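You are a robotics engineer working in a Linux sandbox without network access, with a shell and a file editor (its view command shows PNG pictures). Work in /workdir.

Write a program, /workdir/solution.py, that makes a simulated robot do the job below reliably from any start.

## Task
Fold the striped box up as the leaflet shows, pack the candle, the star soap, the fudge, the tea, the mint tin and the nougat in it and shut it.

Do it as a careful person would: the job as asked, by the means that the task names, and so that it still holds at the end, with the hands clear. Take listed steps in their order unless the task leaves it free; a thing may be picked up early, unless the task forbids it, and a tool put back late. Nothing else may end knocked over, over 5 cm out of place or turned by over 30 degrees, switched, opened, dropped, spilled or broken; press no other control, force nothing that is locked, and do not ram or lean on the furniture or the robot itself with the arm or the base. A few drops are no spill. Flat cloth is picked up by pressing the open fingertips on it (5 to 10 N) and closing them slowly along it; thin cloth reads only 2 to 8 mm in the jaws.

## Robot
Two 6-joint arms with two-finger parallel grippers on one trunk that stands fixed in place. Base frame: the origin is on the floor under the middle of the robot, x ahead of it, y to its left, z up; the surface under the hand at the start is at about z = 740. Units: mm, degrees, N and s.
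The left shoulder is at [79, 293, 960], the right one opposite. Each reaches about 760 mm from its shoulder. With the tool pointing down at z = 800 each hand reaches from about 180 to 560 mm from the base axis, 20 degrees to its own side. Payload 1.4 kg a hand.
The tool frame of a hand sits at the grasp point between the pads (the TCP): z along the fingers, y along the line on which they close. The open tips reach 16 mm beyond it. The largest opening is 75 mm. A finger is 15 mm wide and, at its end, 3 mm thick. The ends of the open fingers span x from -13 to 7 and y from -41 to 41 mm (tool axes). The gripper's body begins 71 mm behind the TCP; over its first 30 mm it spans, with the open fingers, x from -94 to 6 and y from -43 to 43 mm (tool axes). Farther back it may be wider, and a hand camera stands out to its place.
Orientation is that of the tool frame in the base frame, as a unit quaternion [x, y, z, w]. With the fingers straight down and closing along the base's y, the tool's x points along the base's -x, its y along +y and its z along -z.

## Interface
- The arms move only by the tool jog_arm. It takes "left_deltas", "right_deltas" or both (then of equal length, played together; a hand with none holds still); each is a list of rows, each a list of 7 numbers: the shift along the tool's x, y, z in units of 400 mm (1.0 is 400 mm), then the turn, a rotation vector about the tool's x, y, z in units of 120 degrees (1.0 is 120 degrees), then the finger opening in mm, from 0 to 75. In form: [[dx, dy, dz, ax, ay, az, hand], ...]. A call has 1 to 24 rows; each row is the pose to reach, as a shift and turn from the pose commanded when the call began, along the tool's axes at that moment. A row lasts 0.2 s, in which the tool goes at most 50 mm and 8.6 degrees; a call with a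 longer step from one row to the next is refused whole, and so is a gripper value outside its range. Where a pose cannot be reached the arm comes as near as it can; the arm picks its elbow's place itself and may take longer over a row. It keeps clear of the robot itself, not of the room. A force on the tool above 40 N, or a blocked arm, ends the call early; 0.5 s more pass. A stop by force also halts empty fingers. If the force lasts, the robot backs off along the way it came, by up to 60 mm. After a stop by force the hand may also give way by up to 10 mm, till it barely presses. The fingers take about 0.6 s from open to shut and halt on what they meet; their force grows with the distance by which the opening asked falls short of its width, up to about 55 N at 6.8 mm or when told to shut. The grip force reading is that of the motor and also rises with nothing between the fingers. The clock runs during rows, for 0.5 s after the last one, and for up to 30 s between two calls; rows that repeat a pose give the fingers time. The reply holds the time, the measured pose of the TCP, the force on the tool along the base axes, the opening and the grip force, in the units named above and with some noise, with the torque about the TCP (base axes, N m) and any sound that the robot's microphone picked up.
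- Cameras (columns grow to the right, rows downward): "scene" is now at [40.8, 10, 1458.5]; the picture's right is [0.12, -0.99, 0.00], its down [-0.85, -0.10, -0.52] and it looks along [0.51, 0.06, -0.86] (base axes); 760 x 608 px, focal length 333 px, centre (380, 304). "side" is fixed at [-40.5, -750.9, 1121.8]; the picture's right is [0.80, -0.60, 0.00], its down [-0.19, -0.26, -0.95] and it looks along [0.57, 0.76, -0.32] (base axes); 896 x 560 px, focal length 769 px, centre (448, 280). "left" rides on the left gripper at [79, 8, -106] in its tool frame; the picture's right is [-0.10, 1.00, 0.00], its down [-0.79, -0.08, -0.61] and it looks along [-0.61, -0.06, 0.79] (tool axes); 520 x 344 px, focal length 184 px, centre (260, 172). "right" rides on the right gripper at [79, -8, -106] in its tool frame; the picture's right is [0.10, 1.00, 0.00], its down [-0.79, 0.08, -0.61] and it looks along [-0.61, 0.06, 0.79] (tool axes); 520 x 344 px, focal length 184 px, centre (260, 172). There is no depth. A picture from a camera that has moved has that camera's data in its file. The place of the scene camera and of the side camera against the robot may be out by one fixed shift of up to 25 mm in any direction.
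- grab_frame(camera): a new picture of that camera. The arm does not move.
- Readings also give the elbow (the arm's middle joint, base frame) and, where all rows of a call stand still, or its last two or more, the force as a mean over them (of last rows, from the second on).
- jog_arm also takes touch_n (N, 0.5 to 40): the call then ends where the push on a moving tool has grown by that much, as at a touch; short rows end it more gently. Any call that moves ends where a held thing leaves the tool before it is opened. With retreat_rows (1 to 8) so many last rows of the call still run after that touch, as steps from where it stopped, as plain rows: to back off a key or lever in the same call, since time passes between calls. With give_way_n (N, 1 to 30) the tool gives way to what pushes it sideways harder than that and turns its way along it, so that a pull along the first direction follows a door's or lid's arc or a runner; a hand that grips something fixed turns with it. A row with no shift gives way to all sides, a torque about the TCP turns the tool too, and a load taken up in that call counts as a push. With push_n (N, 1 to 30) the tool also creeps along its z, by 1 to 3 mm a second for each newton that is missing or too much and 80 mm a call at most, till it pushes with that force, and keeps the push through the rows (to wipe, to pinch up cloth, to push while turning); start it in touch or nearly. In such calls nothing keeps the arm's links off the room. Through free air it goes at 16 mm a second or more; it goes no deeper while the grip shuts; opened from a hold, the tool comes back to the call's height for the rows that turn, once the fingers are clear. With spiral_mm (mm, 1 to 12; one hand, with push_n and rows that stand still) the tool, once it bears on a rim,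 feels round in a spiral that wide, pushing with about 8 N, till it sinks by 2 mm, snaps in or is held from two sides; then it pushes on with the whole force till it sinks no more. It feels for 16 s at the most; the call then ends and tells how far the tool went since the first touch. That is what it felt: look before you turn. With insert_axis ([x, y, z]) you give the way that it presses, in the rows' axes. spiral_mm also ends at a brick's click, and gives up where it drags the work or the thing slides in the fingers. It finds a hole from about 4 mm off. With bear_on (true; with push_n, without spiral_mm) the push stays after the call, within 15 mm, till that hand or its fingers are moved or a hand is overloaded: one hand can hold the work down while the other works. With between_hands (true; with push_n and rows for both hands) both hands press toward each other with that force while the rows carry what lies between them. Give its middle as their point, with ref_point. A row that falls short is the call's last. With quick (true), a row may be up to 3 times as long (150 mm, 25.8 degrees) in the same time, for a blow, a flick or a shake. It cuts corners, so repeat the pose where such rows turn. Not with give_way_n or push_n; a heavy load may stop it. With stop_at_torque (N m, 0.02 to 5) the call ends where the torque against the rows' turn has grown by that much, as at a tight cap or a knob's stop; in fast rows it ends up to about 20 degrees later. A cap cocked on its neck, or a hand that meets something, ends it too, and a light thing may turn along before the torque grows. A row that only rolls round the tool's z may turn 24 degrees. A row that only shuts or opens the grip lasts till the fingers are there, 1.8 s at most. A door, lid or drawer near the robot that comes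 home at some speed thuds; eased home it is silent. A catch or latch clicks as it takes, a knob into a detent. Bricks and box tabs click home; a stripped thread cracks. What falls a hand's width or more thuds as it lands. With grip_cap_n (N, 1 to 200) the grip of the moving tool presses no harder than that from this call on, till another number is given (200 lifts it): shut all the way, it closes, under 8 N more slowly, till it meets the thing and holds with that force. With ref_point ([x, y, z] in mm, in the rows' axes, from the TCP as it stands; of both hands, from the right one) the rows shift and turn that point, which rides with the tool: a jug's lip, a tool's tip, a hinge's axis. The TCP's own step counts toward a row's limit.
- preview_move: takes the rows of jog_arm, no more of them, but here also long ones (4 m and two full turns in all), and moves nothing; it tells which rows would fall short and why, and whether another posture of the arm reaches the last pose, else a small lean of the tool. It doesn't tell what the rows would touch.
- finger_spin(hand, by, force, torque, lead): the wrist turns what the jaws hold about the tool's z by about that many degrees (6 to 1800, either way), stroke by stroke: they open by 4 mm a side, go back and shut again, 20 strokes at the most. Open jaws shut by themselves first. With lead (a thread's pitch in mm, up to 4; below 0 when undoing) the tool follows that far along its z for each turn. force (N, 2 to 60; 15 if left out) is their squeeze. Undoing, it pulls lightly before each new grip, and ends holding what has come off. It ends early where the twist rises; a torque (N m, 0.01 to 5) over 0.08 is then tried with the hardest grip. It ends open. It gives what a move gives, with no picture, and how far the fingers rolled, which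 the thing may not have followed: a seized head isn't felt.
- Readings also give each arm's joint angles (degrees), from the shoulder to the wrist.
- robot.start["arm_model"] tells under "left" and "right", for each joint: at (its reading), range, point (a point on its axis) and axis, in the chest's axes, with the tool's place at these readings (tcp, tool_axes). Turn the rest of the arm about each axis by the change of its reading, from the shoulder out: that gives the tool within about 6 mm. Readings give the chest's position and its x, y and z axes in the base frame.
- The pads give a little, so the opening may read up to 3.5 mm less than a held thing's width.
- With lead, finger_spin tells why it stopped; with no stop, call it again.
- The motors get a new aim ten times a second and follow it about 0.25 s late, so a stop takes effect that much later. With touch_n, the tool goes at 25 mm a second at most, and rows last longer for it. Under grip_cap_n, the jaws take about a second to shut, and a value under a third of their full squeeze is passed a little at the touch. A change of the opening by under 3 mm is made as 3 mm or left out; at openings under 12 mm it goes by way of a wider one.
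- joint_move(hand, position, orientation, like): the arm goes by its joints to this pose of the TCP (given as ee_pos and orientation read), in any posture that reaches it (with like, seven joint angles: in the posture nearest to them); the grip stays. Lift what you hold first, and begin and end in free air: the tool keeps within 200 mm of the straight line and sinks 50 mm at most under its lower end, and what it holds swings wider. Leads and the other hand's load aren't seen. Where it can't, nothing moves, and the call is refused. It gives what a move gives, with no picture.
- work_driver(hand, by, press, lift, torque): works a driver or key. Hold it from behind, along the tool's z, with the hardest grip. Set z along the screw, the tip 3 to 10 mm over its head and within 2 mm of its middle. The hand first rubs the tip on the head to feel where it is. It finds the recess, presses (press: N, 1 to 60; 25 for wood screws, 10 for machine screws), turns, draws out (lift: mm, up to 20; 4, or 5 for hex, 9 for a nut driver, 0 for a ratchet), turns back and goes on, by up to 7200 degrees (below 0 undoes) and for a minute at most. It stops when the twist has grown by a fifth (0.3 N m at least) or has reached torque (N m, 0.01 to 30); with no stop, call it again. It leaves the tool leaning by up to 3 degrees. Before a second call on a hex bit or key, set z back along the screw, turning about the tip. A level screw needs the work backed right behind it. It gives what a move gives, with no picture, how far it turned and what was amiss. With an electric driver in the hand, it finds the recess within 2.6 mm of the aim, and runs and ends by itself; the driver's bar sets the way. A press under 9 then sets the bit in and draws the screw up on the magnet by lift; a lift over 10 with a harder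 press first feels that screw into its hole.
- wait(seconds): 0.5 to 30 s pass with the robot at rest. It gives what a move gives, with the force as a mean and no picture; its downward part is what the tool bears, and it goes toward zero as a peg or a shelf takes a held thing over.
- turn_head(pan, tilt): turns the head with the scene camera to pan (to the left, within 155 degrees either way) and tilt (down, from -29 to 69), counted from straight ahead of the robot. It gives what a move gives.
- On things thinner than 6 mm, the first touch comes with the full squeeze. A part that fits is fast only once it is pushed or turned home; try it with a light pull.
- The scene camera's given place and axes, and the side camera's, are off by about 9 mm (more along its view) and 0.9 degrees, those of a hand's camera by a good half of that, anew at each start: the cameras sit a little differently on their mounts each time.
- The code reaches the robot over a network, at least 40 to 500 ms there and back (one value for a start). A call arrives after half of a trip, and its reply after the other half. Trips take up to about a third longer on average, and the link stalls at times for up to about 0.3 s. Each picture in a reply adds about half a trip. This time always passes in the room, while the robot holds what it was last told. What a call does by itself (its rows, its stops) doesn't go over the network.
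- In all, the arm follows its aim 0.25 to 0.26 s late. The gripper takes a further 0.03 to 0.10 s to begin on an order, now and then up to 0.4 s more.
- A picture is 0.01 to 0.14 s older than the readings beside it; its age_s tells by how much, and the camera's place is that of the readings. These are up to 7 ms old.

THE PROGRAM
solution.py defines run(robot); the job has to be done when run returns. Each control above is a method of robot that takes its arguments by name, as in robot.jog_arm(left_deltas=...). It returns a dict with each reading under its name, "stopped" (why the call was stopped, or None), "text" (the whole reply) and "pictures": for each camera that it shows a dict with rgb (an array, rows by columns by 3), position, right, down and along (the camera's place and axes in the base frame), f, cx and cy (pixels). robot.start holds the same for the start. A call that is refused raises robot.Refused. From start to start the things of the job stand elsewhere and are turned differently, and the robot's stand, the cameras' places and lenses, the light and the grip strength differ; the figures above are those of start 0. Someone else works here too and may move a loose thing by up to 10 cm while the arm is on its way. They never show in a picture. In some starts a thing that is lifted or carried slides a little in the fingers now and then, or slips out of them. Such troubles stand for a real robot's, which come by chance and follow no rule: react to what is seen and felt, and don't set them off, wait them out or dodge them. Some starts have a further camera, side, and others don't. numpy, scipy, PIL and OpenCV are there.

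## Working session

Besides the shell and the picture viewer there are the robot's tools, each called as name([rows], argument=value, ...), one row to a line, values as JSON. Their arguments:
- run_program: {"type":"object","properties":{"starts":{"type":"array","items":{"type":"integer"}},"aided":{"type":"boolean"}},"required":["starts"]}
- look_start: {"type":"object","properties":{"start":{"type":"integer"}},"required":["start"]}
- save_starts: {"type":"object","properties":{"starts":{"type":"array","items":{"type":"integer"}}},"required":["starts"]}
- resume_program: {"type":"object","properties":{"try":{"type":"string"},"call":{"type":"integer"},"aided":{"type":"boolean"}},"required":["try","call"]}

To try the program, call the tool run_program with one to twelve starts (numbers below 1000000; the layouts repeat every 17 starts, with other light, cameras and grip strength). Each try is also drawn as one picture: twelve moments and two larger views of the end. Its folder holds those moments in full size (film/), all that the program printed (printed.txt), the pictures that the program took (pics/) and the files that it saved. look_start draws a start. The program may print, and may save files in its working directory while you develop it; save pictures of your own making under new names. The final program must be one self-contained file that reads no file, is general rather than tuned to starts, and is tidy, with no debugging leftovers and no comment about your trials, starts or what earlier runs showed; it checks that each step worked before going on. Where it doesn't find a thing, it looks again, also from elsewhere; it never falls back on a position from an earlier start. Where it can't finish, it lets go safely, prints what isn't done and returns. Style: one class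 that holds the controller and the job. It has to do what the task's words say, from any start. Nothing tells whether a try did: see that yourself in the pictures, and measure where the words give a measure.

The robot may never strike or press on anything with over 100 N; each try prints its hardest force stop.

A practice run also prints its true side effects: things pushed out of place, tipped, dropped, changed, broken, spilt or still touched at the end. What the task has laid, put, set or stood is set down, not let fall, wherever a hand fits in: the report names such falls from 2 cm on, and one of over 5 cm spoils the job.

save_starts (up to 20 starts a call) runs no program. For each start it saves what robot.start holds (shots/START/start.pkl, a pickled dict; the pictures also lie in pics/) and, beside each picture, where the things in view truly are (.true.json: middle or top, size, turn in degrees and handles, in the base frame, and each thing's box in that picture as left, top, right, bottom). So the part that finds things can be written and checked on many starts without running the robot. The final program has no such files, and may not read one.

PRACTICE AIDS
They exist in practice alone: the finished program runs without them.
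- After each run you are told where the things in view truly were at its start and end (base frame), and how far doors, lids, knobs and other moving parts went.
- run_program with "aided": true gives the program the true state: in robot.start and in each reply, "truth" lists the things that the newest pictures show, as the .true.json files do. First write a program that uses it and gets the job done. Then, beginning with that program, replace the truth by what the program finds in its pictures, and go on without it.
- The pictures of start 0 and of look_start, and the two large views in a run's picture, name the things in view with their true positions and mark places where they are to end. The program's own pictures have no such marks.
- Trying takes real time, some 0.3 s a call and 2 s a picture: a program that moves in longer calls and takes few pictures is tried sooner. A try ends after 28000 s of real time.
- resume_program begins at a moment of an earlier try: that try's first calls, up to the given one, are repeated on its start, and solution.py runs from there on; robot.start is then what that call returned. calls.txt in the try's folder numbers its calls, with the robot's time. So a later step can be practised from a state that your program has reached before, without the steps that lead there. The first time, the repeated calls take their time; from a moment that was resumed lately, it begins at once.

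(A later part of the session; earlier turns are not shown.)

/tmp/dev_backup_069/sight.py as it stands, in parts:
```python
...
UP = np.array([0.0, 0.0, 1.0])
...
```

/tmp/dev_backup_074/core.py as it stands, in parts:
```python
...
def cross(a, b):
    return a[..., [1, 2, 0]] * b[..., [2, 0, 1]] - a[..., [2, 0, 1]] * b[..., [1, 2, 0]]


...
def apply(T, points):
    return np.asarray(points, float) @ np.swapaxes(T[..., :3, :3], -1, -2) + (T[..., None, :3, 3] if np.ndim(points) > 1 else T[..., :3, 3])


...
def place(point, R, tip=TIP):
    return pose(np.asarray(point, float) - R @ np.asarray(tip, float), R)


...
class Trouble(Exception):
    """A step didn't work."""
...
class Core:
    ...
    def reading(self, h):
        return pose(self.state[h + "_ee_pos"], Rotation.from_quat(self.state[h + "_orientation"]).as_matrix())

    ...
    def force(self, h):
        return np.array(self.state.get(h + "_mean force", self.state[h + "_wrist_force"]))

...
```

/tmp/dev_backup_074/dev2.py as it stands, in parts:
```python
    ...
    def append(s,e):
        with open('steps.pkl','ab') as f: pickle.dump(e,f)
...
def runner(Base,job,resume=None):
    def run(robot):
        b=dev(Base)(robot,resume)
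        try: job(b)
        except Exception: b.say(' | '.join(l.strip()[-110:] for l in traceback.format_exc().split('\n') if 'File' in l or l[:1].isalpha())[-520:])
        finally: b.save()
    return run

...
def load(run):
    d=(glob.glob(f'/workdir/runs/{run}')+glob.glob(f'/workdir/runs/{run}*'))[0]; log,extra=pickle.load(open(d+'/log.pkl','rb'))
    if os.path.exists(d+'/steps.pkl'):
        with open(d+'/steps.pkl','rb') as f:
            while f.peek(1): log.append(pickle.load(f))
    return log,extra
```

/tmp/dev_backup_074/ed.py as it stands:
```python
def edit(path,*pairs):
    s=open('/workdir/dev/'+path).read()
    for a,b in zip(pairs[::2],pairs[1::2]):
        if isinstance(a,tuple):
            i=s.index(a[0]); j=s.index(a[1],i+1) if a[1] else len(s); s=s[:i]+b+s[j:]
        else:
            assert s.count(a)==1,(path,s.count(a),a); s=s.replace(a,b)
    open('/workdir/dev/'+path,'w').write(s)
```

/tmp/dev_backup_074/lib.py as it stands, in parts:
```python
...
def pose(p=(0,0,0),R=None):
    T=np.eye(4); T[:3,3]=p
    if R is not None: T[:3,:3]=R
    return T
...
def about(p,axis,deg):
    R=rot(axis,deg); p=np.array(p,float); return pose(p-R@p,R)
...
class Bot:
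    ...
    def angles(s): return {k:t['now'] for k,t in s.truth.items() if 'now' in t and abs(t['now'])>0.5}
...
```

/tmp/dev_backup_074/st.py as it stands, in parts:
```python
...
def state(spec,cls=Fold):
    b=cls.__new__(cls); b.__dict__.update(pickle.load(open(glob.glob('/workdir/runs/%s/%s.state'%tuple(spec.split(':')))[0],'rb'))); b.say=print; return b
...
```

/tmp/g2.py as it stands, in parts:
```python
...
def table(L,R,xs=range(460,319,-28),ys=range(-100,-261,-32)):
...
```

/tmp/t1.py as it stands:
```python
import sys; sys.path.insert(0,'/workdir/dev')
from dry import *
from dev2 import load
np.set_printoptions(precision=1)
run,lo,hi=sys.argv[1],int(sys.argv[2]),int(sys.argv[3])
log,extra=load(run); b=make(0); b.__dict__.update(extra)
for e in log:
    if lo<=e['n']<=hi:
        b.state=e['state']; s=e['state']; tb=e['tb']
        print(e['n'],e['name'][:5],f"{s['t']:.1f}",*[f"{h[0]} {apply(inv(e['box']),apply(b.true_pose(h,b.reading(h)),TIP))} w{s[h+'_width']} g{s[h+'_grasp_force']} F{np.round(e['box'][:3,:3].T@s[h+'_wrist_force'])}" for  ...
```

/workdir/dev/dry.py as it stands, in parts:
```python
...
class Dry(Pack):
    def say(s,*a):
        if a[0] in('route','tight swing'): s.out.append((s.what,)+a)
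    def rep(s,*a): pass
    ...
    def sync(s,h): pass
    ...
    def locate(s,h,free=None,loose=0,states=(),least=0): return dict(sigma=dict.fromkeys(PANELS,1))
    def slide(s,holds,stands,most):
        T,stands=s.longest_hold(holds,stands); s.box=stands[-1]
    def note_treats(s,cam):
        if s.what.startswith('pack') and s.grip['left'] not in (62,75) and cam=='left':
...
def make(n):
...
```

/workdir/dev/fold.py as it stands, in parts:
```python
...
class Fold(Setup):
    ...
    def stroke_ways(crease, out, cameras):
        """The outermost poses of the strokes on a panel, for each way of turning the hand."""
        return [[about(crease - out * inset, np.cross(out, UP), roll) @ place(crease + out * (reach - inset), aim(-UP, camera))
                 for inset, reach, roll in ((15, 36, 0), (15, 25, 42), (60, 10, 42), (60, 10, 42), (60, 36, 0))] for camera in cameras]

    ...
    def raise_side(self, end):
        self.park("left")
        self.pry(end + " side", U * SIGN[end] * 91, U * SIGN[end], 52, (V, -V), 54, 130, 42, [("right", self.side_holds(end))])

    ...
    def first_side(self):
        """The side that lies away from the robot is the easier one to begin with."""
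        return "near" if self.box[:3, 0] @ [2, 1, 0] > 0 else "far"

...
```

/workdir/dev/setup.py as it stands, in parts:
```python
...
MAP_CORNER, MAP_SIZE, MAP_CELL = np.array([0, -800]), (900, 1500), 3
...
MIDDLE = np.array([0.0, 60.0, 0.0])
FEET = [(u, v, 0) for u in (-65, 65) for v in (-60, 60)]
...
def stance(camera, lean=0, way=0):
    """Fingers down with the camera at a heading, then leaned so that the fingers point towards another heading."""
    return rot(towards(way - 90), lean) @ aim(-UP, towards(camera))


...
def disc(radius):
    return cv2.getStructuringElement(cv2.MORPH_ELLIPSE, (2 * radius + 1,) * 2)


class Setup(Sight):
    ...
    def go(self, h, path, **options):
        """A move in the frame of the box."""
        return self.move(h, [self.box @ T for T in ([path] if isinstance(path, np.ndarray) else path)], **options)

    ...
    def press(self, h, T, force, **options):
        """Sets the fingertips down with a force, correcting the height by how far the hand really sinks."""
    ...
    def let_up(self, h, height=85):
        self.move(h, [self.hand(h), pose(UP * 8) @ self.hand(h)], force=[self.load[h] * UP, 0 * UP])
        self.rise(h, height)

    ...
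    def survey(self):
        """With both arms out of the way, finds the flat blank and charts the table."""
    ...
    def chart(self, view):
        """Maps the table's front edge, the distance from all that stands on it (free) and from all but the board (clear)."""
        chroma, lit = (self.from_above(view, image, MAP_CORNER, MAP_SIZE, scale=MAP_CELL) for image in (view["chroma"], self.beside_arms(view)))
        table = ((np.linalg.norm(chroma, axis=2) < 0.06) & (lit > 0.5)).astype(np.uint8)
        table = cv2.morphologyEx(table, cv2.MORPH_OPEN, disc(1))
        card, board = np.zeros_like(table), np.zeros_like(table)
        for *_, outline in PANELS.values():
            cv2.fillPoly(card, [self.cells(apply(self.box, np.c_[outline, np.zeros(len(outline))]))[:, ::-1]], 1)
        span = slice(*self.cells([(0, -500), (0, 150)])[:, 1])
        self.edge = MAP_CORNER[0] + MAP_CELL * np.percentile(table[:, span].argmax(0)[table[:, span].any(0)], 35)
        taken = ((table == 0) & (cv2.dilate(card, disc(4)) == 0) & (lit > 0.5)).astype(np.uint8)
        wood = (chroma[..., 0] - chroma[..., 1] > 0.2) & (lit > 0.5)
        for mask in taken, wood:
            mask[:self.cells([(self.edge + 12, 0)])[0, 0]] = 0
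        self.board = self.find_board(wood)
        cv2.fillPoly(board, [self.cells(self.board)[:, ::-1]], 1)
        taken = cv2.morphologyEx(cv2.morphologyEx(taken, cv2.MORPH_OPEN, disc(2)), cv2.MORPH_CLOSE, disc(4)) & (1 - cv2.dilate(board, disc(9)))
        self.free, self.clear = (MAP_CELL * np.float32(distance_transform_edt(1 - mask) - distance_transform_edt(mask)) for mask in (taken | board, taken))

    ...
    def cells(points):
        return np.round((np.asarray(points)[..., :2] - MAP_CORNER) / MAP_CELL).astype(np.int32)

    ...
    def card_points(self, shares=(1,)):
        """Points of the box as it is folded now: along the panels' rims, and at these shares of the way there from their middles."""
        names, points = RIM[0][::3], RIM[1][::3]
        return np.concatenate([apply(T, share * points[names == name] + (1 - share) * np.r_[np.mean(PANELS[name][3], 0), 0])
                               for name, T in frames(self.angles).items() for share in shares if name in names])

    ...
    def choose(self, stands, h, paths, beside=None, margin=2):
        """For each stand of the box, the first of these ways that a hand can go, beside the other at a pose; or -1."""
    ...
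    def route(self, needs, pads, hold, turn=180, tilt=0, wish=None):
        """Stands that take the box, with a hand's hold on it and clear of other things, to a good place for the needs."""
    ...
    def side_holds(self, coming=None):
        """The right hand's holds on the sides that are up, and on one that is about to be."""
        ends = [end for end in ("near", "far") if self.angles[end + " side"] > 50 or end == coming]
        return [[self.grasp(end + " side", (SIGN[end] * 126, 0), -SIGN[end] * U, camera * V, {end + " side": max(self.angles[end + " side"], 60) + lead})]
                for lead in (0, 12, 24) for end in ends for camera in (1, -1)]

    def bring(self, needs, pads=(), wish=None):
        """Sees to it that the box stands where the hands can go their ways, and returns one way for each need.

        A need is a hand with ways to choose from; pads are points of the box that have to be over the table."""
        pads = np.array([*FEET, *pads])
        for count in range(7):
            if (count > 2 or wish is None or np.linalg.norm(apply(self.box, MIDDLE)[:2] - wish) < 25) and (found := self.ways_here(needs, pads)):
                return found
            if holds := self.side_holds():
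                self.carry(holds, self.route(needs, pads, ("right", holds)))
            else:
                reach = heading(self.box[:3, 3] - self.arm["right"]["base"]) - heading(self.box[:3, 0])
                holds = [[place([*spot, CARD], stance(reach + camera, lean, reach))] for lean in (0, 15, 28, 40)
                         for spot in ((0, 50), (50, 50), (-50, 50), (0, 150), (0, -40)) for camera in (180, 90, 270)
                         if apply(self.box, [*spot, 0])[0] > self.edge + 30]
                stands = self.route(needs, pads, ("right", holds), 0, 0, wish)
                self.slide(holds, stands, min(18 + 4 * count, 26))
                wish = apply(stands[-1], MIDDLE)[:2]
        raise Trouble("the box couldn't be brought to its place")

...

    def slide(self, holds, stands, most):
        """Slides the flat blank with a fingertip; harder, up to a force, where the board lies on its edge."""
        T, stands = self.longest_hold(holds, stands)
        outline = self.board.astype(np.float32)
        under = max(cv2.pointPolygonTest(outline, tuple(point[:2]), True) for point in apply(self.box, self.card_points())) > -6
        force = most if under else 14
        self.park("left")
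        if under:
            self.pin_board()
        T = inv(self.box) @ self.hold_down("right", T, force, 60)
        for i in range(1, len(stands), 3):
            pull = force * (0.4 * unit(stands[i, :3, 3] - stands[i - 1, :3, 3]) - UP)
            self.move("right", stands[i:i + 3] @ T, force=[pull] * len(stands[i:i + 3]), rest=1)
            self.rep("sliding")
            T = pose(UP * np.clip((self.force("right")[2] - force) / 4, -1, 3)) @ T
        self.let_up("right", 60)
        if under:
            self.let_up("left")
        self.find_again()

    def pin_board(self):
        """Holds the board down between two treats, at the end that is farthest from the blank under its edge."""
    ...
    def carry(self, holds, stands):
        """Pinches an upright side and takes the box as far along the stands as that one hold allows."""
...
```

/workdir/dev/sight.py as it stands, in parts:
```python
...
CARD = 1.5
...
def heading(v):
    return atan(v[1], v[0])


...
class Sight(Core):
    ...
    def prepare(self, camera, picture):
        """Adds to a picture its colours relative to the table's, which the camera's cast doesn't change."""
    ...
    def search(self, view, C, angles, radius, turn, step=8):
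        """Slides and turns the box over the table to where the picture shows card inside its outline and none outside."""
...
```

```bash
cd /workdir; cat > /tmp/s.py <<'EOF_PY'
import re,glob,sys
for d in sorted(glob.glob('/workdir/runs/07[45]_*')):
    out=[]; which=None
    L=open(d+'/log.txt').read().split('\n')
    for i,l in enumerate(L):
        m=re.search(r'see right.* (ns|fs|inner) -?\d+>',l)
        if m and l.count('>')==1: which=m.group(1)
        if 'force on the tool' in l and 'TROUBLE' not in l: out.append('STOP')
        m=re.search(r' stroke (-?\d+) (\w+) tip.* e \[(.*?)\] F \[(.*?)\] w ([\d.]+)',l)
        if m and m.group(2)=='None':
            a=re.search(r'\b'+which+r'=(\d+)',l); F=m.group(4).split(); e=m.group(3).split()
            out.append(f"{which[0]}{m.group(1)}>{a and a.group(1)}/{float(F[2]):.0f}N")
    print(d[-2:],' '.join(out))
EOF_PY
python /tmp/s.py; python /tmp/t1.py 075_start52 204 212 | cut -c1-200
```

```text
35 f-3>6/16N f4>18/12N f14>58/11N f21>65/13N n-2>5/10N n4>14/9N n12>54/10N n19>65/11N i1>11/11N i13>49/14N i22>90/14N
37 n-2>3/12N n2>11/10N n9>49/9N STOP n22>66/9N f-1>14/11N f13>53/12N f20>65/12N i6>9/12N i15>47/12N i26>89/13N
38 f-1>14/13N f13>56/9N f20>64/8N n-1>11/10N n11>16/11N n15>55/11N n20>61/12N STOP i3>8/12N i10>42/10N i15>55/11N i25>93/15N
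39 f-2>None/7N f-0>8/8N f6>19/7N f12>48/10N STOP f22>83/8N n1>6/12N n7>15/11N n14>52/13N n22>67/12N i6>5/12N i11>41/13N i17>55/12N i24>90/14N
40 f-2>4/12N f5>20/14N f14>58/10N f19>63/13N n-2>3/12N n1>13/10N n12>17/9N STOP n18>63/11N i4>9/13N i13>41/12N i20>85/14N STOP
42 f-1>6/13N f7>19/12N f19>64/12N n1>5/12N n7>9/13N n10>17/12N n17>63/13N n24>70/14N i6>None/13N i6>38/10N i13>50/11N i21>83/11N
43 f-1>9/10N f10>17/10N f15>48/11N f18>60/13N f25>68/10N n-1>5/12N n5>15/12N STOP STOP n20>55/13N n24>64/12N i4>None/12N i5>6/9N i10>40/11N i20>54/12N i24>89/13N
44 f-2>13/11N f12>18/11N f14>51/17N f20>58/15N f23>63/11N n0>5/11N n7>12/10N STOP n12>12/10N STOP n13>50/9N STOP n19>56/9N STOP n23>66/11N i3>None/11N i6>6/10N i11>7/11N i11>40/14N i18>53/13N i22>84/13N
46 f-2>14/10N f12>49/13N f17>60/10N f26>96/10N n-1>None/13N n-1>14/10N n11>21/10N n15>58/11N n25>70/15N i4>7/12N i12>40/12N i20>81/14N
48 f-1>18/13N f17>58/12N f24>67/13N n0>11/12N n12>23/10N n20>61/13N i5>9/12N i12>42/12N i16>55/12N i24>92/14N
49 f-1>3/9N f3>14/10N f14>56/13N f20>65/9N n-3>13/12N n13>53/11N n22>66/10N i2>6/10N i7>44/12N i15>56/12N i23>90/13N
50 f-1>17/11N f16>56/11N f24>69/10N n-1>5/14N n4>15/11N n15>23/10N n19>66/12N i3>10/9N i12>43/10N i20>86/13N
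51 f-3>9/14N f9>18/9N f19>57/10N f27>102/16N n-1>8/12N n6>48/11N n18>61/11N i5>6/11N i11>40/13N i20>85/15N
52 f-3>9/13N f9>14/17N STOP f16>48/10N STOP f25>67/16N n-2>6/11N n5>14/10N n13>14/9N n12>14/8N n11>15/11N n15>19/10N n14>18/10N
53 
54 n-1>16/13N n15>57/11N n23>67/10N f-1>8/13N f7>19/12N f19>64/12N STOP i4>36/12N i17>50/12N i23>88/15N
55 f-1>14/11N f14>52/9N f21>62/13N n-1>2/12N n2>14/11N n14>50/11N n18>60/10N i3>10/10N i12>44/11N i20>87/14N
56 f-1>6/7N f6>17/7N f15>51/8N f18>63/9N n0>8/13N n9>46/11N n17>56/13N n22>68/13N i3>7/11N i10>44/13N i21>86/15N
57 f-3>4/16N f2>15/13N f12>53/13N f20>63/14N n-2>9/10N n7>15/12N n14>54/10N STOP n19>64/10N n26>73/11N i5>2/12N i6>7/11N i12>35/13N i19>52/15N i25>88/14N
58 f-1>9/13N f9>49/12N f20>64/11N n1>4/12N n5>9/12N n11>14/11N n14>47/12N n19>63/12N i4>6/12N i10>43/13N i22>89/14N
59 f-1>None/12N f2>14/13N f13>52/12N f23>67/11N n1>5/12N n6>16/10N n14>55/12N n23>68/11N i5>2/11N i9>36/12N i18>52/11N i27>90/13N
61 f-3>9/14N f8>18/10N f18>57/12N n2>None/12N n3>9/8N n11>13/10N n15>17/8N n17>18/8N n18>58/11N STOP n25>67/11N i3>6/11N i10>42/11N i19>57/12N i26>94/14N
64 STOP f4>20/12N f17>59/13N n0>None/10N n0>None/10N n0>3/12N n2>9/8N n9>12/9N n12>51/11N n20>64/11N
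66 
204 jog_a 462.3 l [ 109.3 -498.   224.8] w75.1 g0.0 F[ 0. -0. -1.] r [111.   -0.   26.1] w73.4 g0.1 F[ 1. -0.  3.] [386.0, -227.0] 177.0
205 jog_a 463.3 l [ 109.3 -498.   224.8] w75.1 g0.1 F[0. 0. 0.] r [111.6   0.9   3.3] w73.1 g0.1 F[ 3. -1. 12.] [386.0, -227.0] 177.0
206 jog_a 464.2 l [ 109.3 -498.   224.8] w75.1 g0.0 F[-0.  0. -0.] r [112.4   0.5   2.2] w73.1 g0.1 F[ 4. -3. 23.] [386.0, -227.0] 177.0
207 jog_a 465.2 l [ 109.3 -498.   224.8] w75.1 g0.0 F[-0. -0.  1.] r [112.1   0.1   3.1] w73.1 g0.1 F[ 1. -3. 12.] [386.0, -227.0] 177.0
208 jog_a 466.7 l [ 109.3 -498.   224.8] w75.1 g0.1 F[-1. -0. -0.] r [110.3  -0.3   2.8] w63.6 g9.0 F[ 2. -1. 20.] [386.0, -227.0] 177.0
209 jog_a 468.8 l [ 109.3 -498.   224.8] w75.1 g0.1 F[-0.  0. -1.] r [111.   -1.    8.7] w53.4 g1.5 F[-1. -2. 15.] [389.0, -227.0] 177.0
210 jog_a 470.9 l [ 109.3 -498.   224.8] w75.1 g0.1 F[1. 1. 0.] r [109.7  -1.8  13.7] w51.7 g0.1 F[ 1.  1. 13.] [392.0, -227.0] 177.0
211 jog_a 472.5 l [ 109.3 -498.   224.8] w75.1 g0.0 F[ 0.  1. -1.] r [105.7  -1.6  17.3] w48.3 g0.0 F[ 2. -0. 10.] [391.0, -227.0] 177.0
212 jog_a 475.1 l [ 109.3 -498.   224.8] w75.1 g0.1 F[-1. -0.  0.] r [103.7  -1.7  19.4] w48.3 g0.1 F[2. 1. 9.] [391.0, -227.0] 177.0
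```

```bash
cd /workdir; for a in "52 91 96" "52 117 121" "54 164 169" "57 181 186" "61 208 214" "64 65 70"; do set -- $a; echo "-- $1"; python /tmp/t1.py 075_start$1 $2 $3 | sed -E 's/ l \[.*\] r / r /' | cut -c1-120; done; python /tmp/t1.py 075_start51 0 0 >/dev/null; grep -n "stroke\|see right" runs/075_start64/log.txt | head -4 | cut -c1-150
```

```text
-- 52
91 jog_a 291.3 r [-110.4    0.7    2.6] w72.8 g0.0 F[ 2. -0.  3.] [304.0, -215.0] -157.0
92 jog_a 292.2 r [-108.6   -1.     0.5] w72.8 g0.1 F[-1.  0. 17.] [304.0, -215.0] -157.0
93 jog_a 293.2 r [-108.5   -1.1    0.8] w72.8 g0.1 F[-4. -1. 18.] [304.0, -215.0] -157.0
94 jog_a 294.8 r [-104.    -0.5   -0.8] w62.6 g12.3 F[-3. -1. 22.] [303.0, -216.0] -157.0
95 jog_a 296.4 r [-103.6   -1.8    6.6] w59.5 g5.3 F[-0.  1. 22.] [303.0, -216.0] -157.0
96 jog_a 297.9 r [-106.2   -1.2   15.1] w52.4 g0.1 F[-1. -0.  0.] [299.0, -218.0] -156.0
-- 52
117 jog_a 325.5 r [-108.8   -0.     3. ] w74.8 g0.0 F[0. 1. 2.] [289.0, -224.0] -155.0
118 jog_a 326.5 r [-107.1   -0.8    0.8] w74.5 g0.0 F[-4. -1. 19.] [289.0, -224.0] -155.0
119 jog_a 327.5 r [-107.2   -0.7    1.2] w74.5 g0.0 F[-4. -1. 16.] [289.0, -224.0] -155.0
120 jog_a 329.0 r [-103.1   -1.1    0.2] w65.3 g8.8 F[-3. -0. 22.] [289.0, -224.0] -155.0
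121 jog_a 330.8 r [-104.3   -0.3    9.8] w60.2 g2.0 F[-1. -0.  5.] [288.0, -225.0] -155.0
-- 54
164 jog_a 438.6 r [-105.7   -0.5    3.2] w73.4 g0.0 F[-1.  1.  4.] [427.0, -285.0] 44.0
165 jog_a 439.7 r [-105.7    0.4    1.9] w73.2 g0.0 F[-2. -1. 19.] [427.0, -285.0] 44.0
166 jog_a 440.9 r [-105.9    0.     2.3] w73.4 g0.0 F[-0. -2. 12.] [427.0, -285.0] 44.0
167 jog_a 442.7 r [-102.9    0.3    1.2] w62.9 g3.7 F[-3. -2. 20.] [427.0, -285.0] 44.0
168 jog_a 444.5 r [-97.4   0.5   7. ] w52.7 g0.1 F[-0. -2. 20.] [427.0, -285.0] 44.0
169 jog_a 446.0 r [-102.3    1.2   13.3] w56.7 g0.8 F[-1.  0.  2.] [428.0, -284.0] 44.0
-- 57
181 grab_ 424.2 r [91.6 -0.9 85.8] w74.4 g0.1 F[ 2.  0. -1.] [400.0, -233.0] -169.0
182 jog_a 426.3 r [110.6  -0.5  31.2] w74.4 g0.1 F[-1. -0.  2.] [400.0, -233.0] -169.0
183 jog_a 427.3 r [110.   -0.9   3.4] w74.2 g0.0 F[ 2. -1.  9.] [400.0, -233.0] -169.0
184 jog_a 428.3 r [110.6  -0.9   1.7] w74.2 g0.0 F[ 3. -1. 24.] [400.0, -233.0] -169.0
185 jog_a 429.4 r [110.5  -0.8   2.2] w74.2 g0.0 F[ 1. -2. 16.] [400.0, -233.0] -169.0
186 jog_a 430.7 r [106.9   0.5   3.4] w64.8 g0.0 F[ 1. -0.  1.] [401.0, -233.0] -169.0
-- 61
208 jog_a 498.6 r [111.4  -1.1   2.7] w74.2 g0.3 F[-2. -0.  6.] [385.0, -189.0] -154.0
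209 jog_a 500.5 r [110.2  -2.8   2.6] w62.6 g10.0 F[ 1.  1. 17.] [385.0, -188.0] -154.0
210 jog_a 502.2 r [109.3  -2.2   8.5] w59.0 g3.8 F[ 1.  0. 16.] [386.0, -188.0] -154.0
211 jog_a 504.0 r [108.7  -2.7  13.9] w51.5 g2.9 F[ 2.  0. 10.] [387.0, -187.0] -154.0
212 jog_a 505.7 r [106.   -3.2  17.3] w46.8 g10.6 F[ 0.  1. 12.] [389.0, -186.0] -155.0
213 jog_a 508.4 r [103.8  -3.3  20. ] w44.6 g10.3 F[ 1.  1. 11.] [389.0, -186.0] -155.0
214 jog_a 509.4 r [111.2  -2.4  28. ] w66.2 g0.1 F[ 1. -1.  1.] [389.0, -186.0] -155.0
-- 64
65 jog_a 260.7 r [-109.4    0.7    2.3] w74.6 g0.2 F[ 1. -0.  1.] [325.0, -174.0] 168.0
66 jog_a 262.1 r [-107.7   -0.6   -1.8] w74.2 g0.1 F[ 2.  1. 14.] [325.0, -174.0] 168.0
67 jog_a 264.4 r [-108.6   -1.1   -0.9] w66.7 g3.3 F[1. 1. 6.] [326.0, -175.0] 168.0
68 jog_a 266.3 r [-106.8   -0.3   -3.3] w64.0 g19.3 F[-3. -0. 23.] [326.0, -175.0] 168.0
69 jog_a 268.3 r [-105.6   -1.1    5.3] w63.0 g3.0 F[-1.  0. 22.] [326.0, -175.0] 168.0
70 jog_a 269.9 r [-109.    -0.8   11.6] w58.7 g0.0 F[2. 3. 3.] [325.0, -174.0] 168.0
8:63 256s   see right 1.00 130 [-1.6 -0.9 -0.1] -0.2 fs 0>-2~2(0)
10:76 277s   see right 0.99 126 [ 1.2 -0.4  0. ] 0.1 fs 10>4~3(6)
11:85 296s stroke 4 None tip [-100.6   -4.1   18.6] e [-1.9 -4.1 -1.1] F [-0.  1. 12.] w 49.8 0.1 fs=20 [317 -173 0 y169 t0]
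12:89 302s   see right 0.99 121 [11.2 -2.   0. ] 1.0 fs 16>17~3(18)
```

```bash
cd /workdir; cat > /tmp/s2.py <<'EOF_PY'
import sys,re,glob; sys.path.insert(0,'/workdir/dev')
from dry import *
from dev2 import load
np.set_printoptions(precision=0,suppress=True,linewidth=200)
b=make(0); rows=[]
for d in sorted(glob.glob('/workdir/runs/07[45]_*')):
    L=open(d+'/log.txt').read().split('\n'); which=None; log=None
    for i,l in enumerate(L):
        m=re.search(r'see right.* (ns|fs|inner) -?\d+>',l)
        if m and l.count('>')==1: which=m.group(1)
        m=re.search(r'^(\d+) .* stroke (-?\d+) (\w+) tip.* e \[(.*?)\] F \[(.*?)\] w ([\d.]+)',l)
        if m and m.group(3)=='None' and which!='inner' and 8<int(m.group(2))<21:
            if log is None: log,extra=load(d.split('/')[-1]); b.__dict__.update(extra); log={e['n']:e for e in log if e['name']=='jog_arm'}
            n=int(m.group(1)); a=re.search(r'\b'+which+r'=(\d+)',l); s=1 if which=='ns' else -1
            E=[log[k] for k in range(n-4,n+1)]; F=[];W=[];G=[];Uo=[];Fu=[]
            for e in E:
                b.state=e['state']; F.append(b.force('right')[2]); W.append(b.state['right_width']); G.append(b.state['right_grasp_force'])
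            ok=a and int(a.group(1))>40
            rows.append((ok,f"{d[-2:]} {which} {m.group(2)}>{a and a.group(1)} F{np.array(F)} W{np.array(W)} G{np.array(G)} e{s*float(m.group(4).split()[0]):.0f}"))
for ok,t in sorted(rows,key=lambda r:bool(r[0])): print(t)
EOF_PY
python /tmp/s2.py > /tmp/s2.txt; head -44 /tmp/s2.txt; wc -l /tmp/s2.txt
```

```text
0 /tmp/s2.txtTraceback (most recent call last):
  File "/tmp/s2.py", line 15, in <module>
    E=[log[k] for k in range(n-4,n+1)]; F=[];W=[];G=[];Uo=[];Fu=[]
       ~~~^^^
KeyError: 96
```

```bash
cd /workdir; sed -i 's/E=\[log\[k\] for k in range(n-4,n+1)\]/E=[log[k] for k in range(n-9,n+1) if k in log][-5:]/' /tmp/s2.py; python /tmp/s2.py > /tmp/s2.txt; head -44 /tmp/s2.txt | sed 's/\.//g; s/  */ /g'; wc -l /tmp/s2.txt
```

```text
38 ns 11>16 F[17 19 20 9 11] W[67 64 59 48 48] G[6 9 4 0 0] e6
40 ns 12>17 F[23 20 17 11 9] W[66 62 58 48 47] G[6 9 4 2 0] e7
42 ns 10>17 F[20 22 17 11 12] W[62 61 57 49 49] G[9 5 3 0 0] e5
43 fs 10>17 F[23 24 17 13 10] W[68 62 56 48 48] G[4 3 6 0 0] e1
44 fs 12>18 F[23 26 24 8 11] W[69 66 58 47 47] G[4 5 4 0 0] e-1
44 ns 12>12 F[16 17 12 10 10] W[68 65 51 47 47] G[5 5 0 0 0] e5
46 ns 11>21 F[15 18 16 10 10] W[66 59 55 48 47] G[4 7 4 2 0] e6
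48 ns 12>23 F[20 21 12 12 10] W[62 58 50 47 46] G[8 4 3 0 0] e4
50 ns 15>23 F[20 18 10 13 10] W[62 58 48 47 46] G[8 3 1 0 0] e5
51 fs 9>18 F[24 23 17 12 9] W[64 57 54 49 48] G[15 4 5 0 0] e1
52 fs 9>14 F[21 23 13 12 17] W[64 60 52 48 48] G[12 9 0 0 0] e1
52 ns 13>14 F[18 15 13 10 9] W[64 53 52 48 48] G[9 2 0 0 0] e7
52 ns 12>14 F[18 18 13 11 8] W[66 62 52 49 48] G[12 3 0 0 0] e6
52 ns 11>15 F[18 18 13 11 11] W[67 64 52 49 49] G[4 8 0 0 0] e4
52 ns 15>19 F[18 17 13 8 10] W[67 58 53 47 47] G[8 5 3 0 0] e7
52 ns 14>18 F[16 16 14 10 10] W[65 57 53 49 46] G[12 6 3 0 0] e7
58 ns 11>14 F[18 21 18 10 11] W[68 65 56 48 47] G[3 6 3 0 0] e4
61 ns 11>13 F[15 14 11 10 10] W[63 58 51 50 46] G[13 5 1 0 0] e7
61 ns 15>17 F[12 14 16 8 8] W[68 64 56 49 45] G[4 3 5 0 0] e6
61 ns 17>18 F[13 16 15 8 8] W[67 63 55 49 44] G[8 4 4 2 0] e8
64 ns 9>12 F[17 17 15 10 9] W[66 62 52 48 48] G[7 6 0 0 0] e5
35 fs 14>58 F[22 25 17 11 11] W[68 64 57 50 47] G[5 8 5 3 3] e1
35 ns 12>54 F[15 15 10 9 10] W[64 60 52 48 48] G[6 4 3 2 1] e7
35 ns 19>65 F[10 13 12 10 11] W[66 60 51 45 45] G[6 3 2 6 6] e8
37 ns 9>49 F[24 24 20 10 9] W[68 61 58 48 48] G[ 6 10 3 5 4] e2
37 fs 13>53 F[19 20 17 11 12] W[65 62 55 48 48] G[13 3 4 5 5] e5
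37 fs 20>65 F[21 20 16 12 12] W[64 59 51 46 45] G[13 4 2 10 3] e7
38 fs 13>56 F[23 24 15 7 9] W[66 59 51 47 47] G[16 9 6 5 6] e3
38 fs 20>64 F[24 18 8 11 8] W[57 53 46 45 45] G[6 4 3 2 3] e2
38 ns 15>55 F[16 19 17 11 11] W[67 63 54 48 48] G[6 7 3 1 2] e6
38 ns 20>61 F[21 22 17 11 12] W[66 63 56 47 46] G[7 7 3 3 3] e7
39 fs 12>48 F[25 27 18 6 10] W[68 64 57 49 47] G[3 5 4 0 6] e2
39 ns 14>52 F[22 22 19 13 13] W[68 63 56 48 47] G[9 4 5 0 1] e6
40 fs 14>58 F[23 24 17 6 10] W[66 59 52 48 47] G[9 5 5 2 4] e2
40 fs 19>63 F[23 25 19 6 13] W[65 62 55 46 46] G[4 5 3 3 3] e0
40 ns 18>63 F[20 19 18 10 11] W[68 61 56 47 46] G[8 8 4 2 2] e6
42 fs 19>64 F[24 28 20 11 12] W[68 64 57 46 44] G[ 9 8 5 1 10] e2
42 ns 17>63 F[20 20 16 12 13] W[64 57 52 48 46] G[13 8 5 0 9] e6
43 fs 15>48 F[23 23 21 10 11] W[67 63 59 51 48] G[4 5 3 3 4] e2
43 fs 18>60 F[22 21 14 10 13] W[64 58 50 47 47] G[14 10 2 7 6] e4
43 ns 20>55 F[18 19 16 13 13] W[63 53 51 46 44] G[12 8 0 12 13] e8
44 fs 14>51 F[22 24 20 8 17] W[66 62 58 47 47] G[10 9 5 7 7] e0
44 fs 20>58 F[21 23 10 12 15] W[69 65 50 48 48] G[7 6 0 5 5] e2
44 ns 13>50 F[20 18 12 9 9] W[65 61 54 47 47] G[12 4 4 6 6] e8
82 /tmp/s2.txt
```

```bash
cd /workdir; cat > /tmp/c.py <<'EOF_PY'
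import sys; sys.path.insert(0,'/workdir/dev')
from dry import *
from dev2 import load
b=make(0); ims=[]
for run in '075_start66','075_start53':
    log,extra=load(run); b.__dict__.update(extra); e=[e for e in log if e['pic'] and 'scene' in e['pic']][-1]; b.box=log[-1]['box']; b.state=e['state']
    print(run,'edge',b.edge,b.box[:2,3],heading(b.box[:3,0]),b.first_side(),b.board)
    im=np.dstack([np.clip(b.free*4+100,0,255),np.clip(b.clear*4+100,0,255),255*(b.free<=0)]).astype(np.uint8).copy()
    for p in b.cells(apply(b.box,b.card_points())): cv2.circle(im,(int(p[1]),int(p[0])),1,(0,0,0),-1)
    ims.append(np.hstack([cv2.resize(e['pic']['scene']['rgb'][...,::-1],(500,400)),cv2.resize(im[::-1,::-1],(667,400))]))
    for end in 'near','far':
        out=U*SIGN[end]
        A=("right", b.stroke_ways(out * 91, out, (V, -V))); B=("right", b.side_holds(end))
        for tag,needs in ('both',[A,B]),('stroke',[A]),('hold',[B]),('none',[]):
            b.out=[]
            try: b.route(needs,np.array([*FEET,out*151]),("right",[[place([0,50,CARD],stance(180,l,180))] for l in (0,15,28)]),0); print(end,tag,b.out[0][4:])
            except Trouble as t: print(end,tag,'none')
cv2.imwrite('/workdir/v/a.png',np.vstack(ims))
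EOF_PY
python /tmp/c.py
```

```text
075_start66 edge 362.4 [ 271.9 -246. ] 174.1795658270384 far [[375. -11.]
 [375. 241.]
 [447. 241.]
 [447. -11.]]
near both none
near stroke none
near hold none
near none none
far both none
far stroke none
far hold none
far none none
075_start53 edge 432.0 [ 414.8 -180.9] 164.9216160280001 far [[444.  31.]
 [444. 304.]
 [561. 304.]
 [561.  31.]]
near both none
near stroke none
near hold none
near none none
far both none
far stroke none
far hold none
far none none
```

View /workdir/v/a.png

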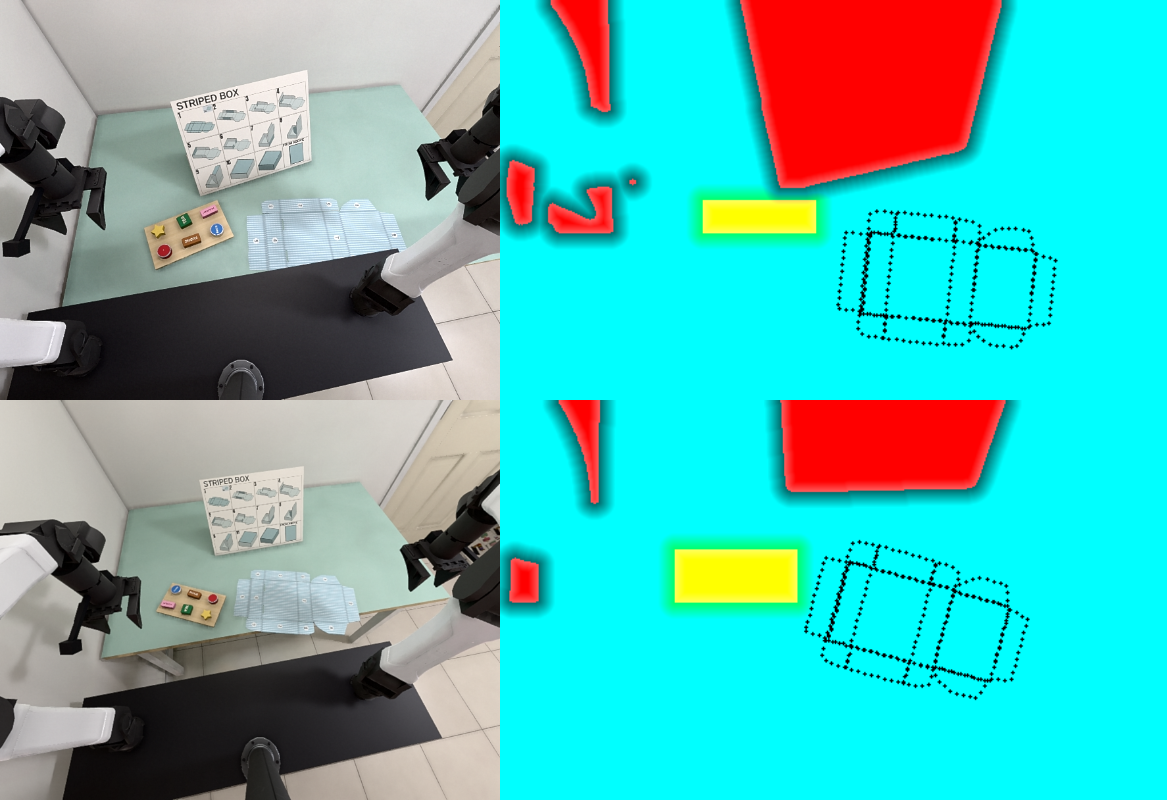

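```bash
cd /workdir; python - <<'EOF_PY'
import sys; sys.path.insert(0,'/workdir/dev')
from ed import edit
edit('setup.py',
('        span = slice(*self.cells','        for mask in taken, wood:'),
'''        taken = ((table == 0) & (cv2.dilate(card, disc(4)) == 0) & (lit > 0.5)).astype(np.uint8)
        wood = (chroma[..., 0] - chroma[..., 1] > 0.2) & (lit > 0.5)
        columns = np.arange(*self.cells([(0, -600), (0, 400)])[:, 1])
        first = table.argmax(0)[columns]
        bare = (first > 0) & (cv2.dilate(card, disc(7))[first, columns] == 0)
        self.edge = MAP_CORNER[0] + MAP_CELL * np.percentile(first[bare], 20)
''')
EOF_PY
cat > /tmp/c.py <<'EOF_PY'
import sys; sys.path.insert(0,'/workdir/dev')
from dry import *
from dev2 import load
b=make(0); res={}
for d in sorted(glob.glob('/workdir/runs/07[345]_*')):
    run=d.split('/')[-1]
    try: log,extra=load(run)
    except Exception: continue
    old=extra['edge']; b.__dict__.update(extra); out=[]; b.angles=dict.fromkeys(b.angles,0)
    for i,e in enumerate(log[:70]):
        if e['pic'] and 'scene' in e['pic'] and max(e['angles'].values())<10:
            b.state=e['state']; v=b.prepare('scene',e['pic']['scene']); b.box=log[i+1]['box']
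            b.chart(v); s=np.linalg.norm(b.board-np.roll(b.board,1,0),axis=1)
            out.append(f"{b.edge:.0f}"+('' if abs(np.sort(s)[[0,3]]-(145,245)).max()<14 else f"({s[0]:.0f}x{s[1]:.0f})"))
    res.setdefault(int(run.split('start')[1])%17,[]).append(f"{run[-2:]}[{old:.0f}] "+' '.join(out))
for k in sorted(res): print(k,' | '.join(res[k]))
EOF_PY
python /tmp/c.py
```

```text
0 17[252] 240 240 240 240 240 240 240 | 51[249] 240 240 240 237
1 35[180] 171 171 171 171 | 52[177] 168 168 168 168
2 19[312] 300 303 303 300 | 53[432] 306 306 306 303 303 303 306
3 37[273] 267 267 267 267 | 54[270] 267 267 267 267
4 38[192] 183 183 186 186 | 55[195] 186 186 186 186
5 39[315] 306 306 306 306 | 56[315] 306 306 306 306
6 23[213] 207 207 207 | 40[213] 209 207 210 | 57[210] 207 207 207
7 24[261] 258 258 258 258 | 58[261] 255 258 258 258
8 42[324] 321 321 318 318 | 59[324] 321 321 318 318
9 26[213] 210 210 210 | 43[213] 210 210 210 210
10 27[195] 195 195 195 195 195 | 44[195] 195 195 195 195 195 | 61[195] 195 195 195 195 195
11 28[264] 258 258 258 258
12 29[201] 201 203 201 201 | 46[201] 201 201 198 201
13 30[180] 171 168 170 168 | 64[180] 171 171 171 171
14 31[225] 225 225 225 225 225 | 48[225] 225 225 225 225 225
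15 32[366] 183 183 183 183 | 49[189] 183 183 183 183 | 66[362] 186 186 186 186 186 186 186 186
16 33[192] 189 189 189 189 | 50[195] 189 189 189 192
```

```bash
cd /workdir; python - <<'EOF_PY'
import sys; sys.path.insert(0,'/workdir/dev')
from ed import edit
edit('setup.py',
('            if holds := self.side_holds():','        raise Trouble("the box couldn\'t be brought'),
'''            holds = self.side_holds()
            if not holds:
                wish = self.slide(needs, pads, wish, min(18 + 4 * count, 26))
            elif self.angles["front"] < 20 and self.choose(self.box[None], "right", holds, margin=3)[0] < 0:
                self.slide([("right", holds)], FEET)
            else:
                self.carry(holds, self.route(needs, pads, ("right", holds)))
''',
('    def slide(self, holds, stands, most):','        outline = self.board'),
'''    def slide(self, needs, pads, wish=None, most=18):
        """Slides the blank with a fingertip, harder where the board lies on its edge, and returns where it is meant to go."""
        reach = heading(self.box[:3, 3] - self.arm["right"]["base"]) - heading(self.box[:3, 0])
        holds = [[place([*spot, CARD], stance(reach + camera, lean, reach))] for lean in (0, 15, 28, 40)
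                 for spot in ((0, 50), (50, 50), (-50, 50), (0, 150), (0, -40)) for camera in (180, 90, 270)
                 if apply(self.box, [*spot, 0])[0] > self.edge + 30]
        route = self.route(needs, pads, ("right", holds), 0, 0, wish)
        T, stands = self.longest_hold(holds, route)
''',
'''            self.let_up("left")
        self.find_again()
''','''            self.let_up("left")
        self.find_again()
        return apply(route[-1], MIDDLE)[:2]
''')
edit('dry.py','''    def slide(s,holds,stands,most):
        T,stands=s.longest_hold(holds,stands); s.box=stands[-1]
''','''    def pin_board(s): pass
    def longest_hold(s,holds,stands):
        T,st=super().longest_hold(holds,stands); s.to=st[-1]; return T,st
    def find_again(s,states=()): s.box=s.to; s.survey()
''')
EOF_PY
cat > dev/exp.py <<'EOF_PY'
from pack import *
class Exp(Pack):
    tune={}
    def stroke(self, h, crease, out, length, R, start, most=None, roll=42):
        P=dict(cap=5,bite=12,grow=0,push=0.45,force=24,chunk=4,end=0.75,rest=1)|(self.tune if 8<start and not most else {})
        axis = np.cross(out, UP)
        inset = min(67 - length * cos(start), 60)
        foot = crease - out * inset + UP * CARD
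        hand = lambda lean, width: about(foot, axis, lean) @ place(foot + out * width / 2, R)
        span = lambda lean, angle: inset * cos(lean) + length * cos(angle - lean) if angle - lean < 90 else inset * sin(angle) / sin(angle - lean)
        stuck = lambda lean: lean + np.degrees(np.arcsin(min(sin(start) + inset / length * sin(lean), max(sin(70), sin(start)))))
        width, flat, force = span(0, start), start < 6, P['force'] if start < 40 else 14
        down = about(foot + out * width / 2, axis, -2 * flat) @ hand(0, width) @ pose([0, 0, 0.7 * flat])
        ready = down if flat else hand(0, 73)
        self.go(h, [pose(UP * 70) @ ready, pose(UP * (length * sin(start) + 12)) @ ready], grip=75, grip_cap_n=200)
        lift = first = inv(self.box) @ self.press(h, self.box @ ready, 0.7 * force) @ inv(ready)
        if flat:
            self.go(h, lift @ down, force=-UP * 7, grip=width, rest=3, grip_cap_n=20)
        self.go(h, lift @ down, force=-UP * force, grip=width - (P['bite'] if start < 40 else 2), rest=4 if start < 40 else 1, grip_cap_n=P['cap'] if start < 40 else 8)
        turns = [(lean, stuck(lean)) for lean in np.arange(3, (18 if most else roll) + 1, 3)]
        bite = [(P['bite']+P['grow']*lean/42) * (start < 40) for lean,_ in turns]
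        if most:
            upright = turns[-1][0], max(turns[-1][1], 92)
            turns += [*np.linspace(turns[-1], upright, 6)[1:], *np.linspace(upright, (roll, most), 9)[1:]]
            bite += [0] * 13
        widths = [span(*step) for step in turns]
        path, grips = [hand(lean, w) for (lean, _), w in zip(turns, widths)], list(np.subtract(widths, bite))
        count = len(turns) - 8 * bool(most)
        pushes = [self.box[:3, :3] @ (out * sin(P['push'] * lean) - UP * cos(P['push'] * lean)) * np.interp(lean, (12, 42), (force, P['end'] * force)) for lean, _ in turns]
        tr=[]
        for i in range(0, count, P['chunk']):
            part = slice(i, min(i + P['chunk'], count))
            self.go(h, [lift @ T for T in path[part]], force=pushes[part], grip=grips[part], rest=P['rest'] if most or part.stop < count else 8)
            lift = pose(UP * np.clip((self.force(h)[2] + self.load[h][2] + 2) / 3.5, -2.5, 2.5)) @ lift
            tr.append(f"{self.force(h)[2]:.0f}/{self.state[h+'_width']:.0f}/{self.state[h+'_grasp_force']:.0f}")
        if most:
            self.go(h, [lift @ T for T in path[count:]], force=[-UP * 14] * 8, grip=widths[count:], rest=1, grip_cap_n=20)
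        self.rep(f"stroke {start:.0f} {most} {' '.join(tr)}", h)
        lift = max(lift, first, key=lambda T: T[2, 3])
        self.go(h, [lift @ T for T in path[-2::-2] + [hand(0, 73)]], force=-UP * 4, grip=[min(w + 8, 75) for w in widths[-2::-2]] + [75], grip_cap_n=200)
        self.go(h, [lift @ pose(UP * 5) @ hand(0, 73), pose(UP * 70) @ hand(0, 73)], force=[0 * UP] * 2)
EOF_PY
cat > solution.py <<'EOF_PY'
import sys; sys.path.insert(0,'/workdir/dev')
from dev2 import *
from exp import *
import json
V_=json.load(open('/workdir/dev/variants.json'))
def job(b):
    L=json.load(open('/workdir/dev/variants.json')); b.tune=L.pop(0); json.dump(L,open('/workdir/dev/variants.json','w'))
    b.say('VARIANT',b.tune)
    b.box,b.angles,b.goal=None,None,None
    log,_=load('075_start52'); e=[e for e in log if e['n']==204][0]
    b.box,b.angles=e['box'],dict(e['angles'])
    b.goal={h:b.hand(h) for h in HANDS}; b.sent={h:b.reading(h) for h in HANDS}
    for h in HANDS: b.sync(h)
    n=[0]; old=b.stroke
    def stroke(*a):
        n[0]+=1
        if n[0]>3 or a[5]>27: raise SystemError('enough')
        old(*a)
    b.stroke=stroke
    b.raise_side('near')
run=runner(Exp,job,'075_start52:2')
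EOF_PY
echo '[{"chunk":14},{"cap":3},{"grow":8},{"push":0.15},{"force":28,"end":0.9}]' > dev/variants.json; grep -n "^20[2-5]" runs/075_start52/calls.txt | cut -c1-100
```

```text
202:202 460.2 s jog_arm
203:203 460.2 s grab_frame
204:204 462.3 s jog_arm
205:205 463.3 s jog_arm
```

resume_program(try="runs/075_start52", call=203, aided=true)

```text
start 52: the program ran to its end; ended at 510 s after 34 calls; force stops 2, the hardest at 40 N; side effects: none; picture: runs/076_start52/film.png
truly, at the start (base frame, mm): striped box middle [318.0, -116.0, 741.0], turned -157.0 degrees; candle middle [378.0, 150.0, 759.0], turned 99.0 degrees; striped box inside top [319.0, -117.0, 742.0], turned -157.0 degrees; star soap middle [370.0, 220.0, 758.0], turned 86.0 degrees; fudge middle [458.0, 157.0, 758.0], turned -178.0 degrees; tea middle [452.0, 227.0, 759.0], turned 101.0 degrees; mint tin middle [538.0, 164.0, 758.0], turned 83.0 degrees; nougat middle [531.0, 234.0, 758.0], turned -171.0 degrees; striped box front wall middle [281.0, -27.0, 741.0], turned to -0.0 degrees (shut 90.0, open 0.0); striped box wall top middle [270.0, -1.0, 741.0], turned to -0.0 degrees (shut 90.0, open 0.0); striped box inner wall middle [259.0, 24.0, 741.0], turned to -0.0 degrees (shut 90.0, open 0.0); striped box right front ear middle [173.0, -72.0, 741.0], turned to -0.0 degrees (shut 90.0, open 0.0); striped box left front ear middle [388.0, 19.0, 741.0], turned to -0.0 degrees (shut 90.0, open 0.0); striped box right side middle [210.0, -161.0, 741.0], turned to -0.0 degrees (shut 90.0, open 0.0); striped box left side middle [426.0, -70.0, 741.0], turned to -0.0 degrees (shut 90.0, open 0.0); treats board middle [455.0, 192.0, 744.0], turned 95.0 degrees
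truly, at the end (base frame, mm): striped box middle [412.0, -230.0, 741.0], turned 175.0 degrees; candle middle [378.0, 150.0, 759.0], turned 99.0 degrees; striped box inside top [412.0, -231.0, 742.0], turned 175.0 degrees; star soap middle [370.0, 220.0, 758.0], turned 86.0 degrees; fudge middle [458.0, 157.0, 758.0], turned -178.0 degrees; tea middle [452.0, 227.0, 759.0], turned 101.0 degrees; mint tin middle [538.0, 164.0, 758.0], turned 83.0 degrees; nougat middle [531.0, 234.0, 758.0], turned -171.0 degrees; striped box right side middle [296.0, -220.0, 749.0], turned to 17.4 degrees (shut 90.0, open 0.0); striped box right front ear middle [305.0, -124.0, 749.0], turned to 0.1 degrees (shut 90.0, open 0.0); striped box right back ear middle [288.0, -315.0, 749.0], turned to 0.3 degrees (shut 90.0, open 0.0); striped box front wall middle [420.0, -135.0, 741.0], turned to 0.1 degrees (shut 90.0, open 0.0); striped box back wall middle [403.0, -325.0, 741.0], turned to -0.0 degrees (shut 90.0, open 0.0); striped box wall top middle [422.0, -106.0, 741.0], turned to -0.1 degrees (shut 90.0, open 0.0); striped box inner wall middle [425.0, -79.0, 741.0], turned to -0.1 degrees (shut 90.0, open 0.0); striped box right lid wing middle [288.0, -411.0, 741.0], turned to 0.2 degrees (shut 90.0, open 0.0)
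truly, parts that move: striped box front wall turns from 90 (shut) to 0 (open) degrees: -0 at the start, -0 to 0.2 on the way, 0.1 at the end; striped box wall top turns from 90 (shut) to 0 (open) degrees: -0 at the start, -0.1 to 0.1 on the way, -0.1 at the end; striped box inner wall turns from 90 (shut) to 0 (open) degrees: -0 at the start, -0.1 to -0 on the way, -0.1 at the end; striped box right front ear turns from 90 (shut) to 0 (open) degrees: -0 at the start, -0 to 0.2 on the way, 0.1 at the end; striped box left front ear turns from 90 (shut) to 0 (open) degrees: -0 at the start, -0 to 0.3 on the way, 0.1 at the end; striped box right side turns from 90 (shut) to 0 (open) degrees: -0 at the start, -0 to 49.2 on the way, 17.4 at the end; striped box left side turns from 90 (shut) to 0 (open) degrees: -0 at the start, -0 to 128.2 on the way, 62.7 at the end; striped box right lid wing turns from 90 (shut) to 0 (open) degrees: 0 at the start, 0 to 0.2 on the way, 0.2 at the end
```

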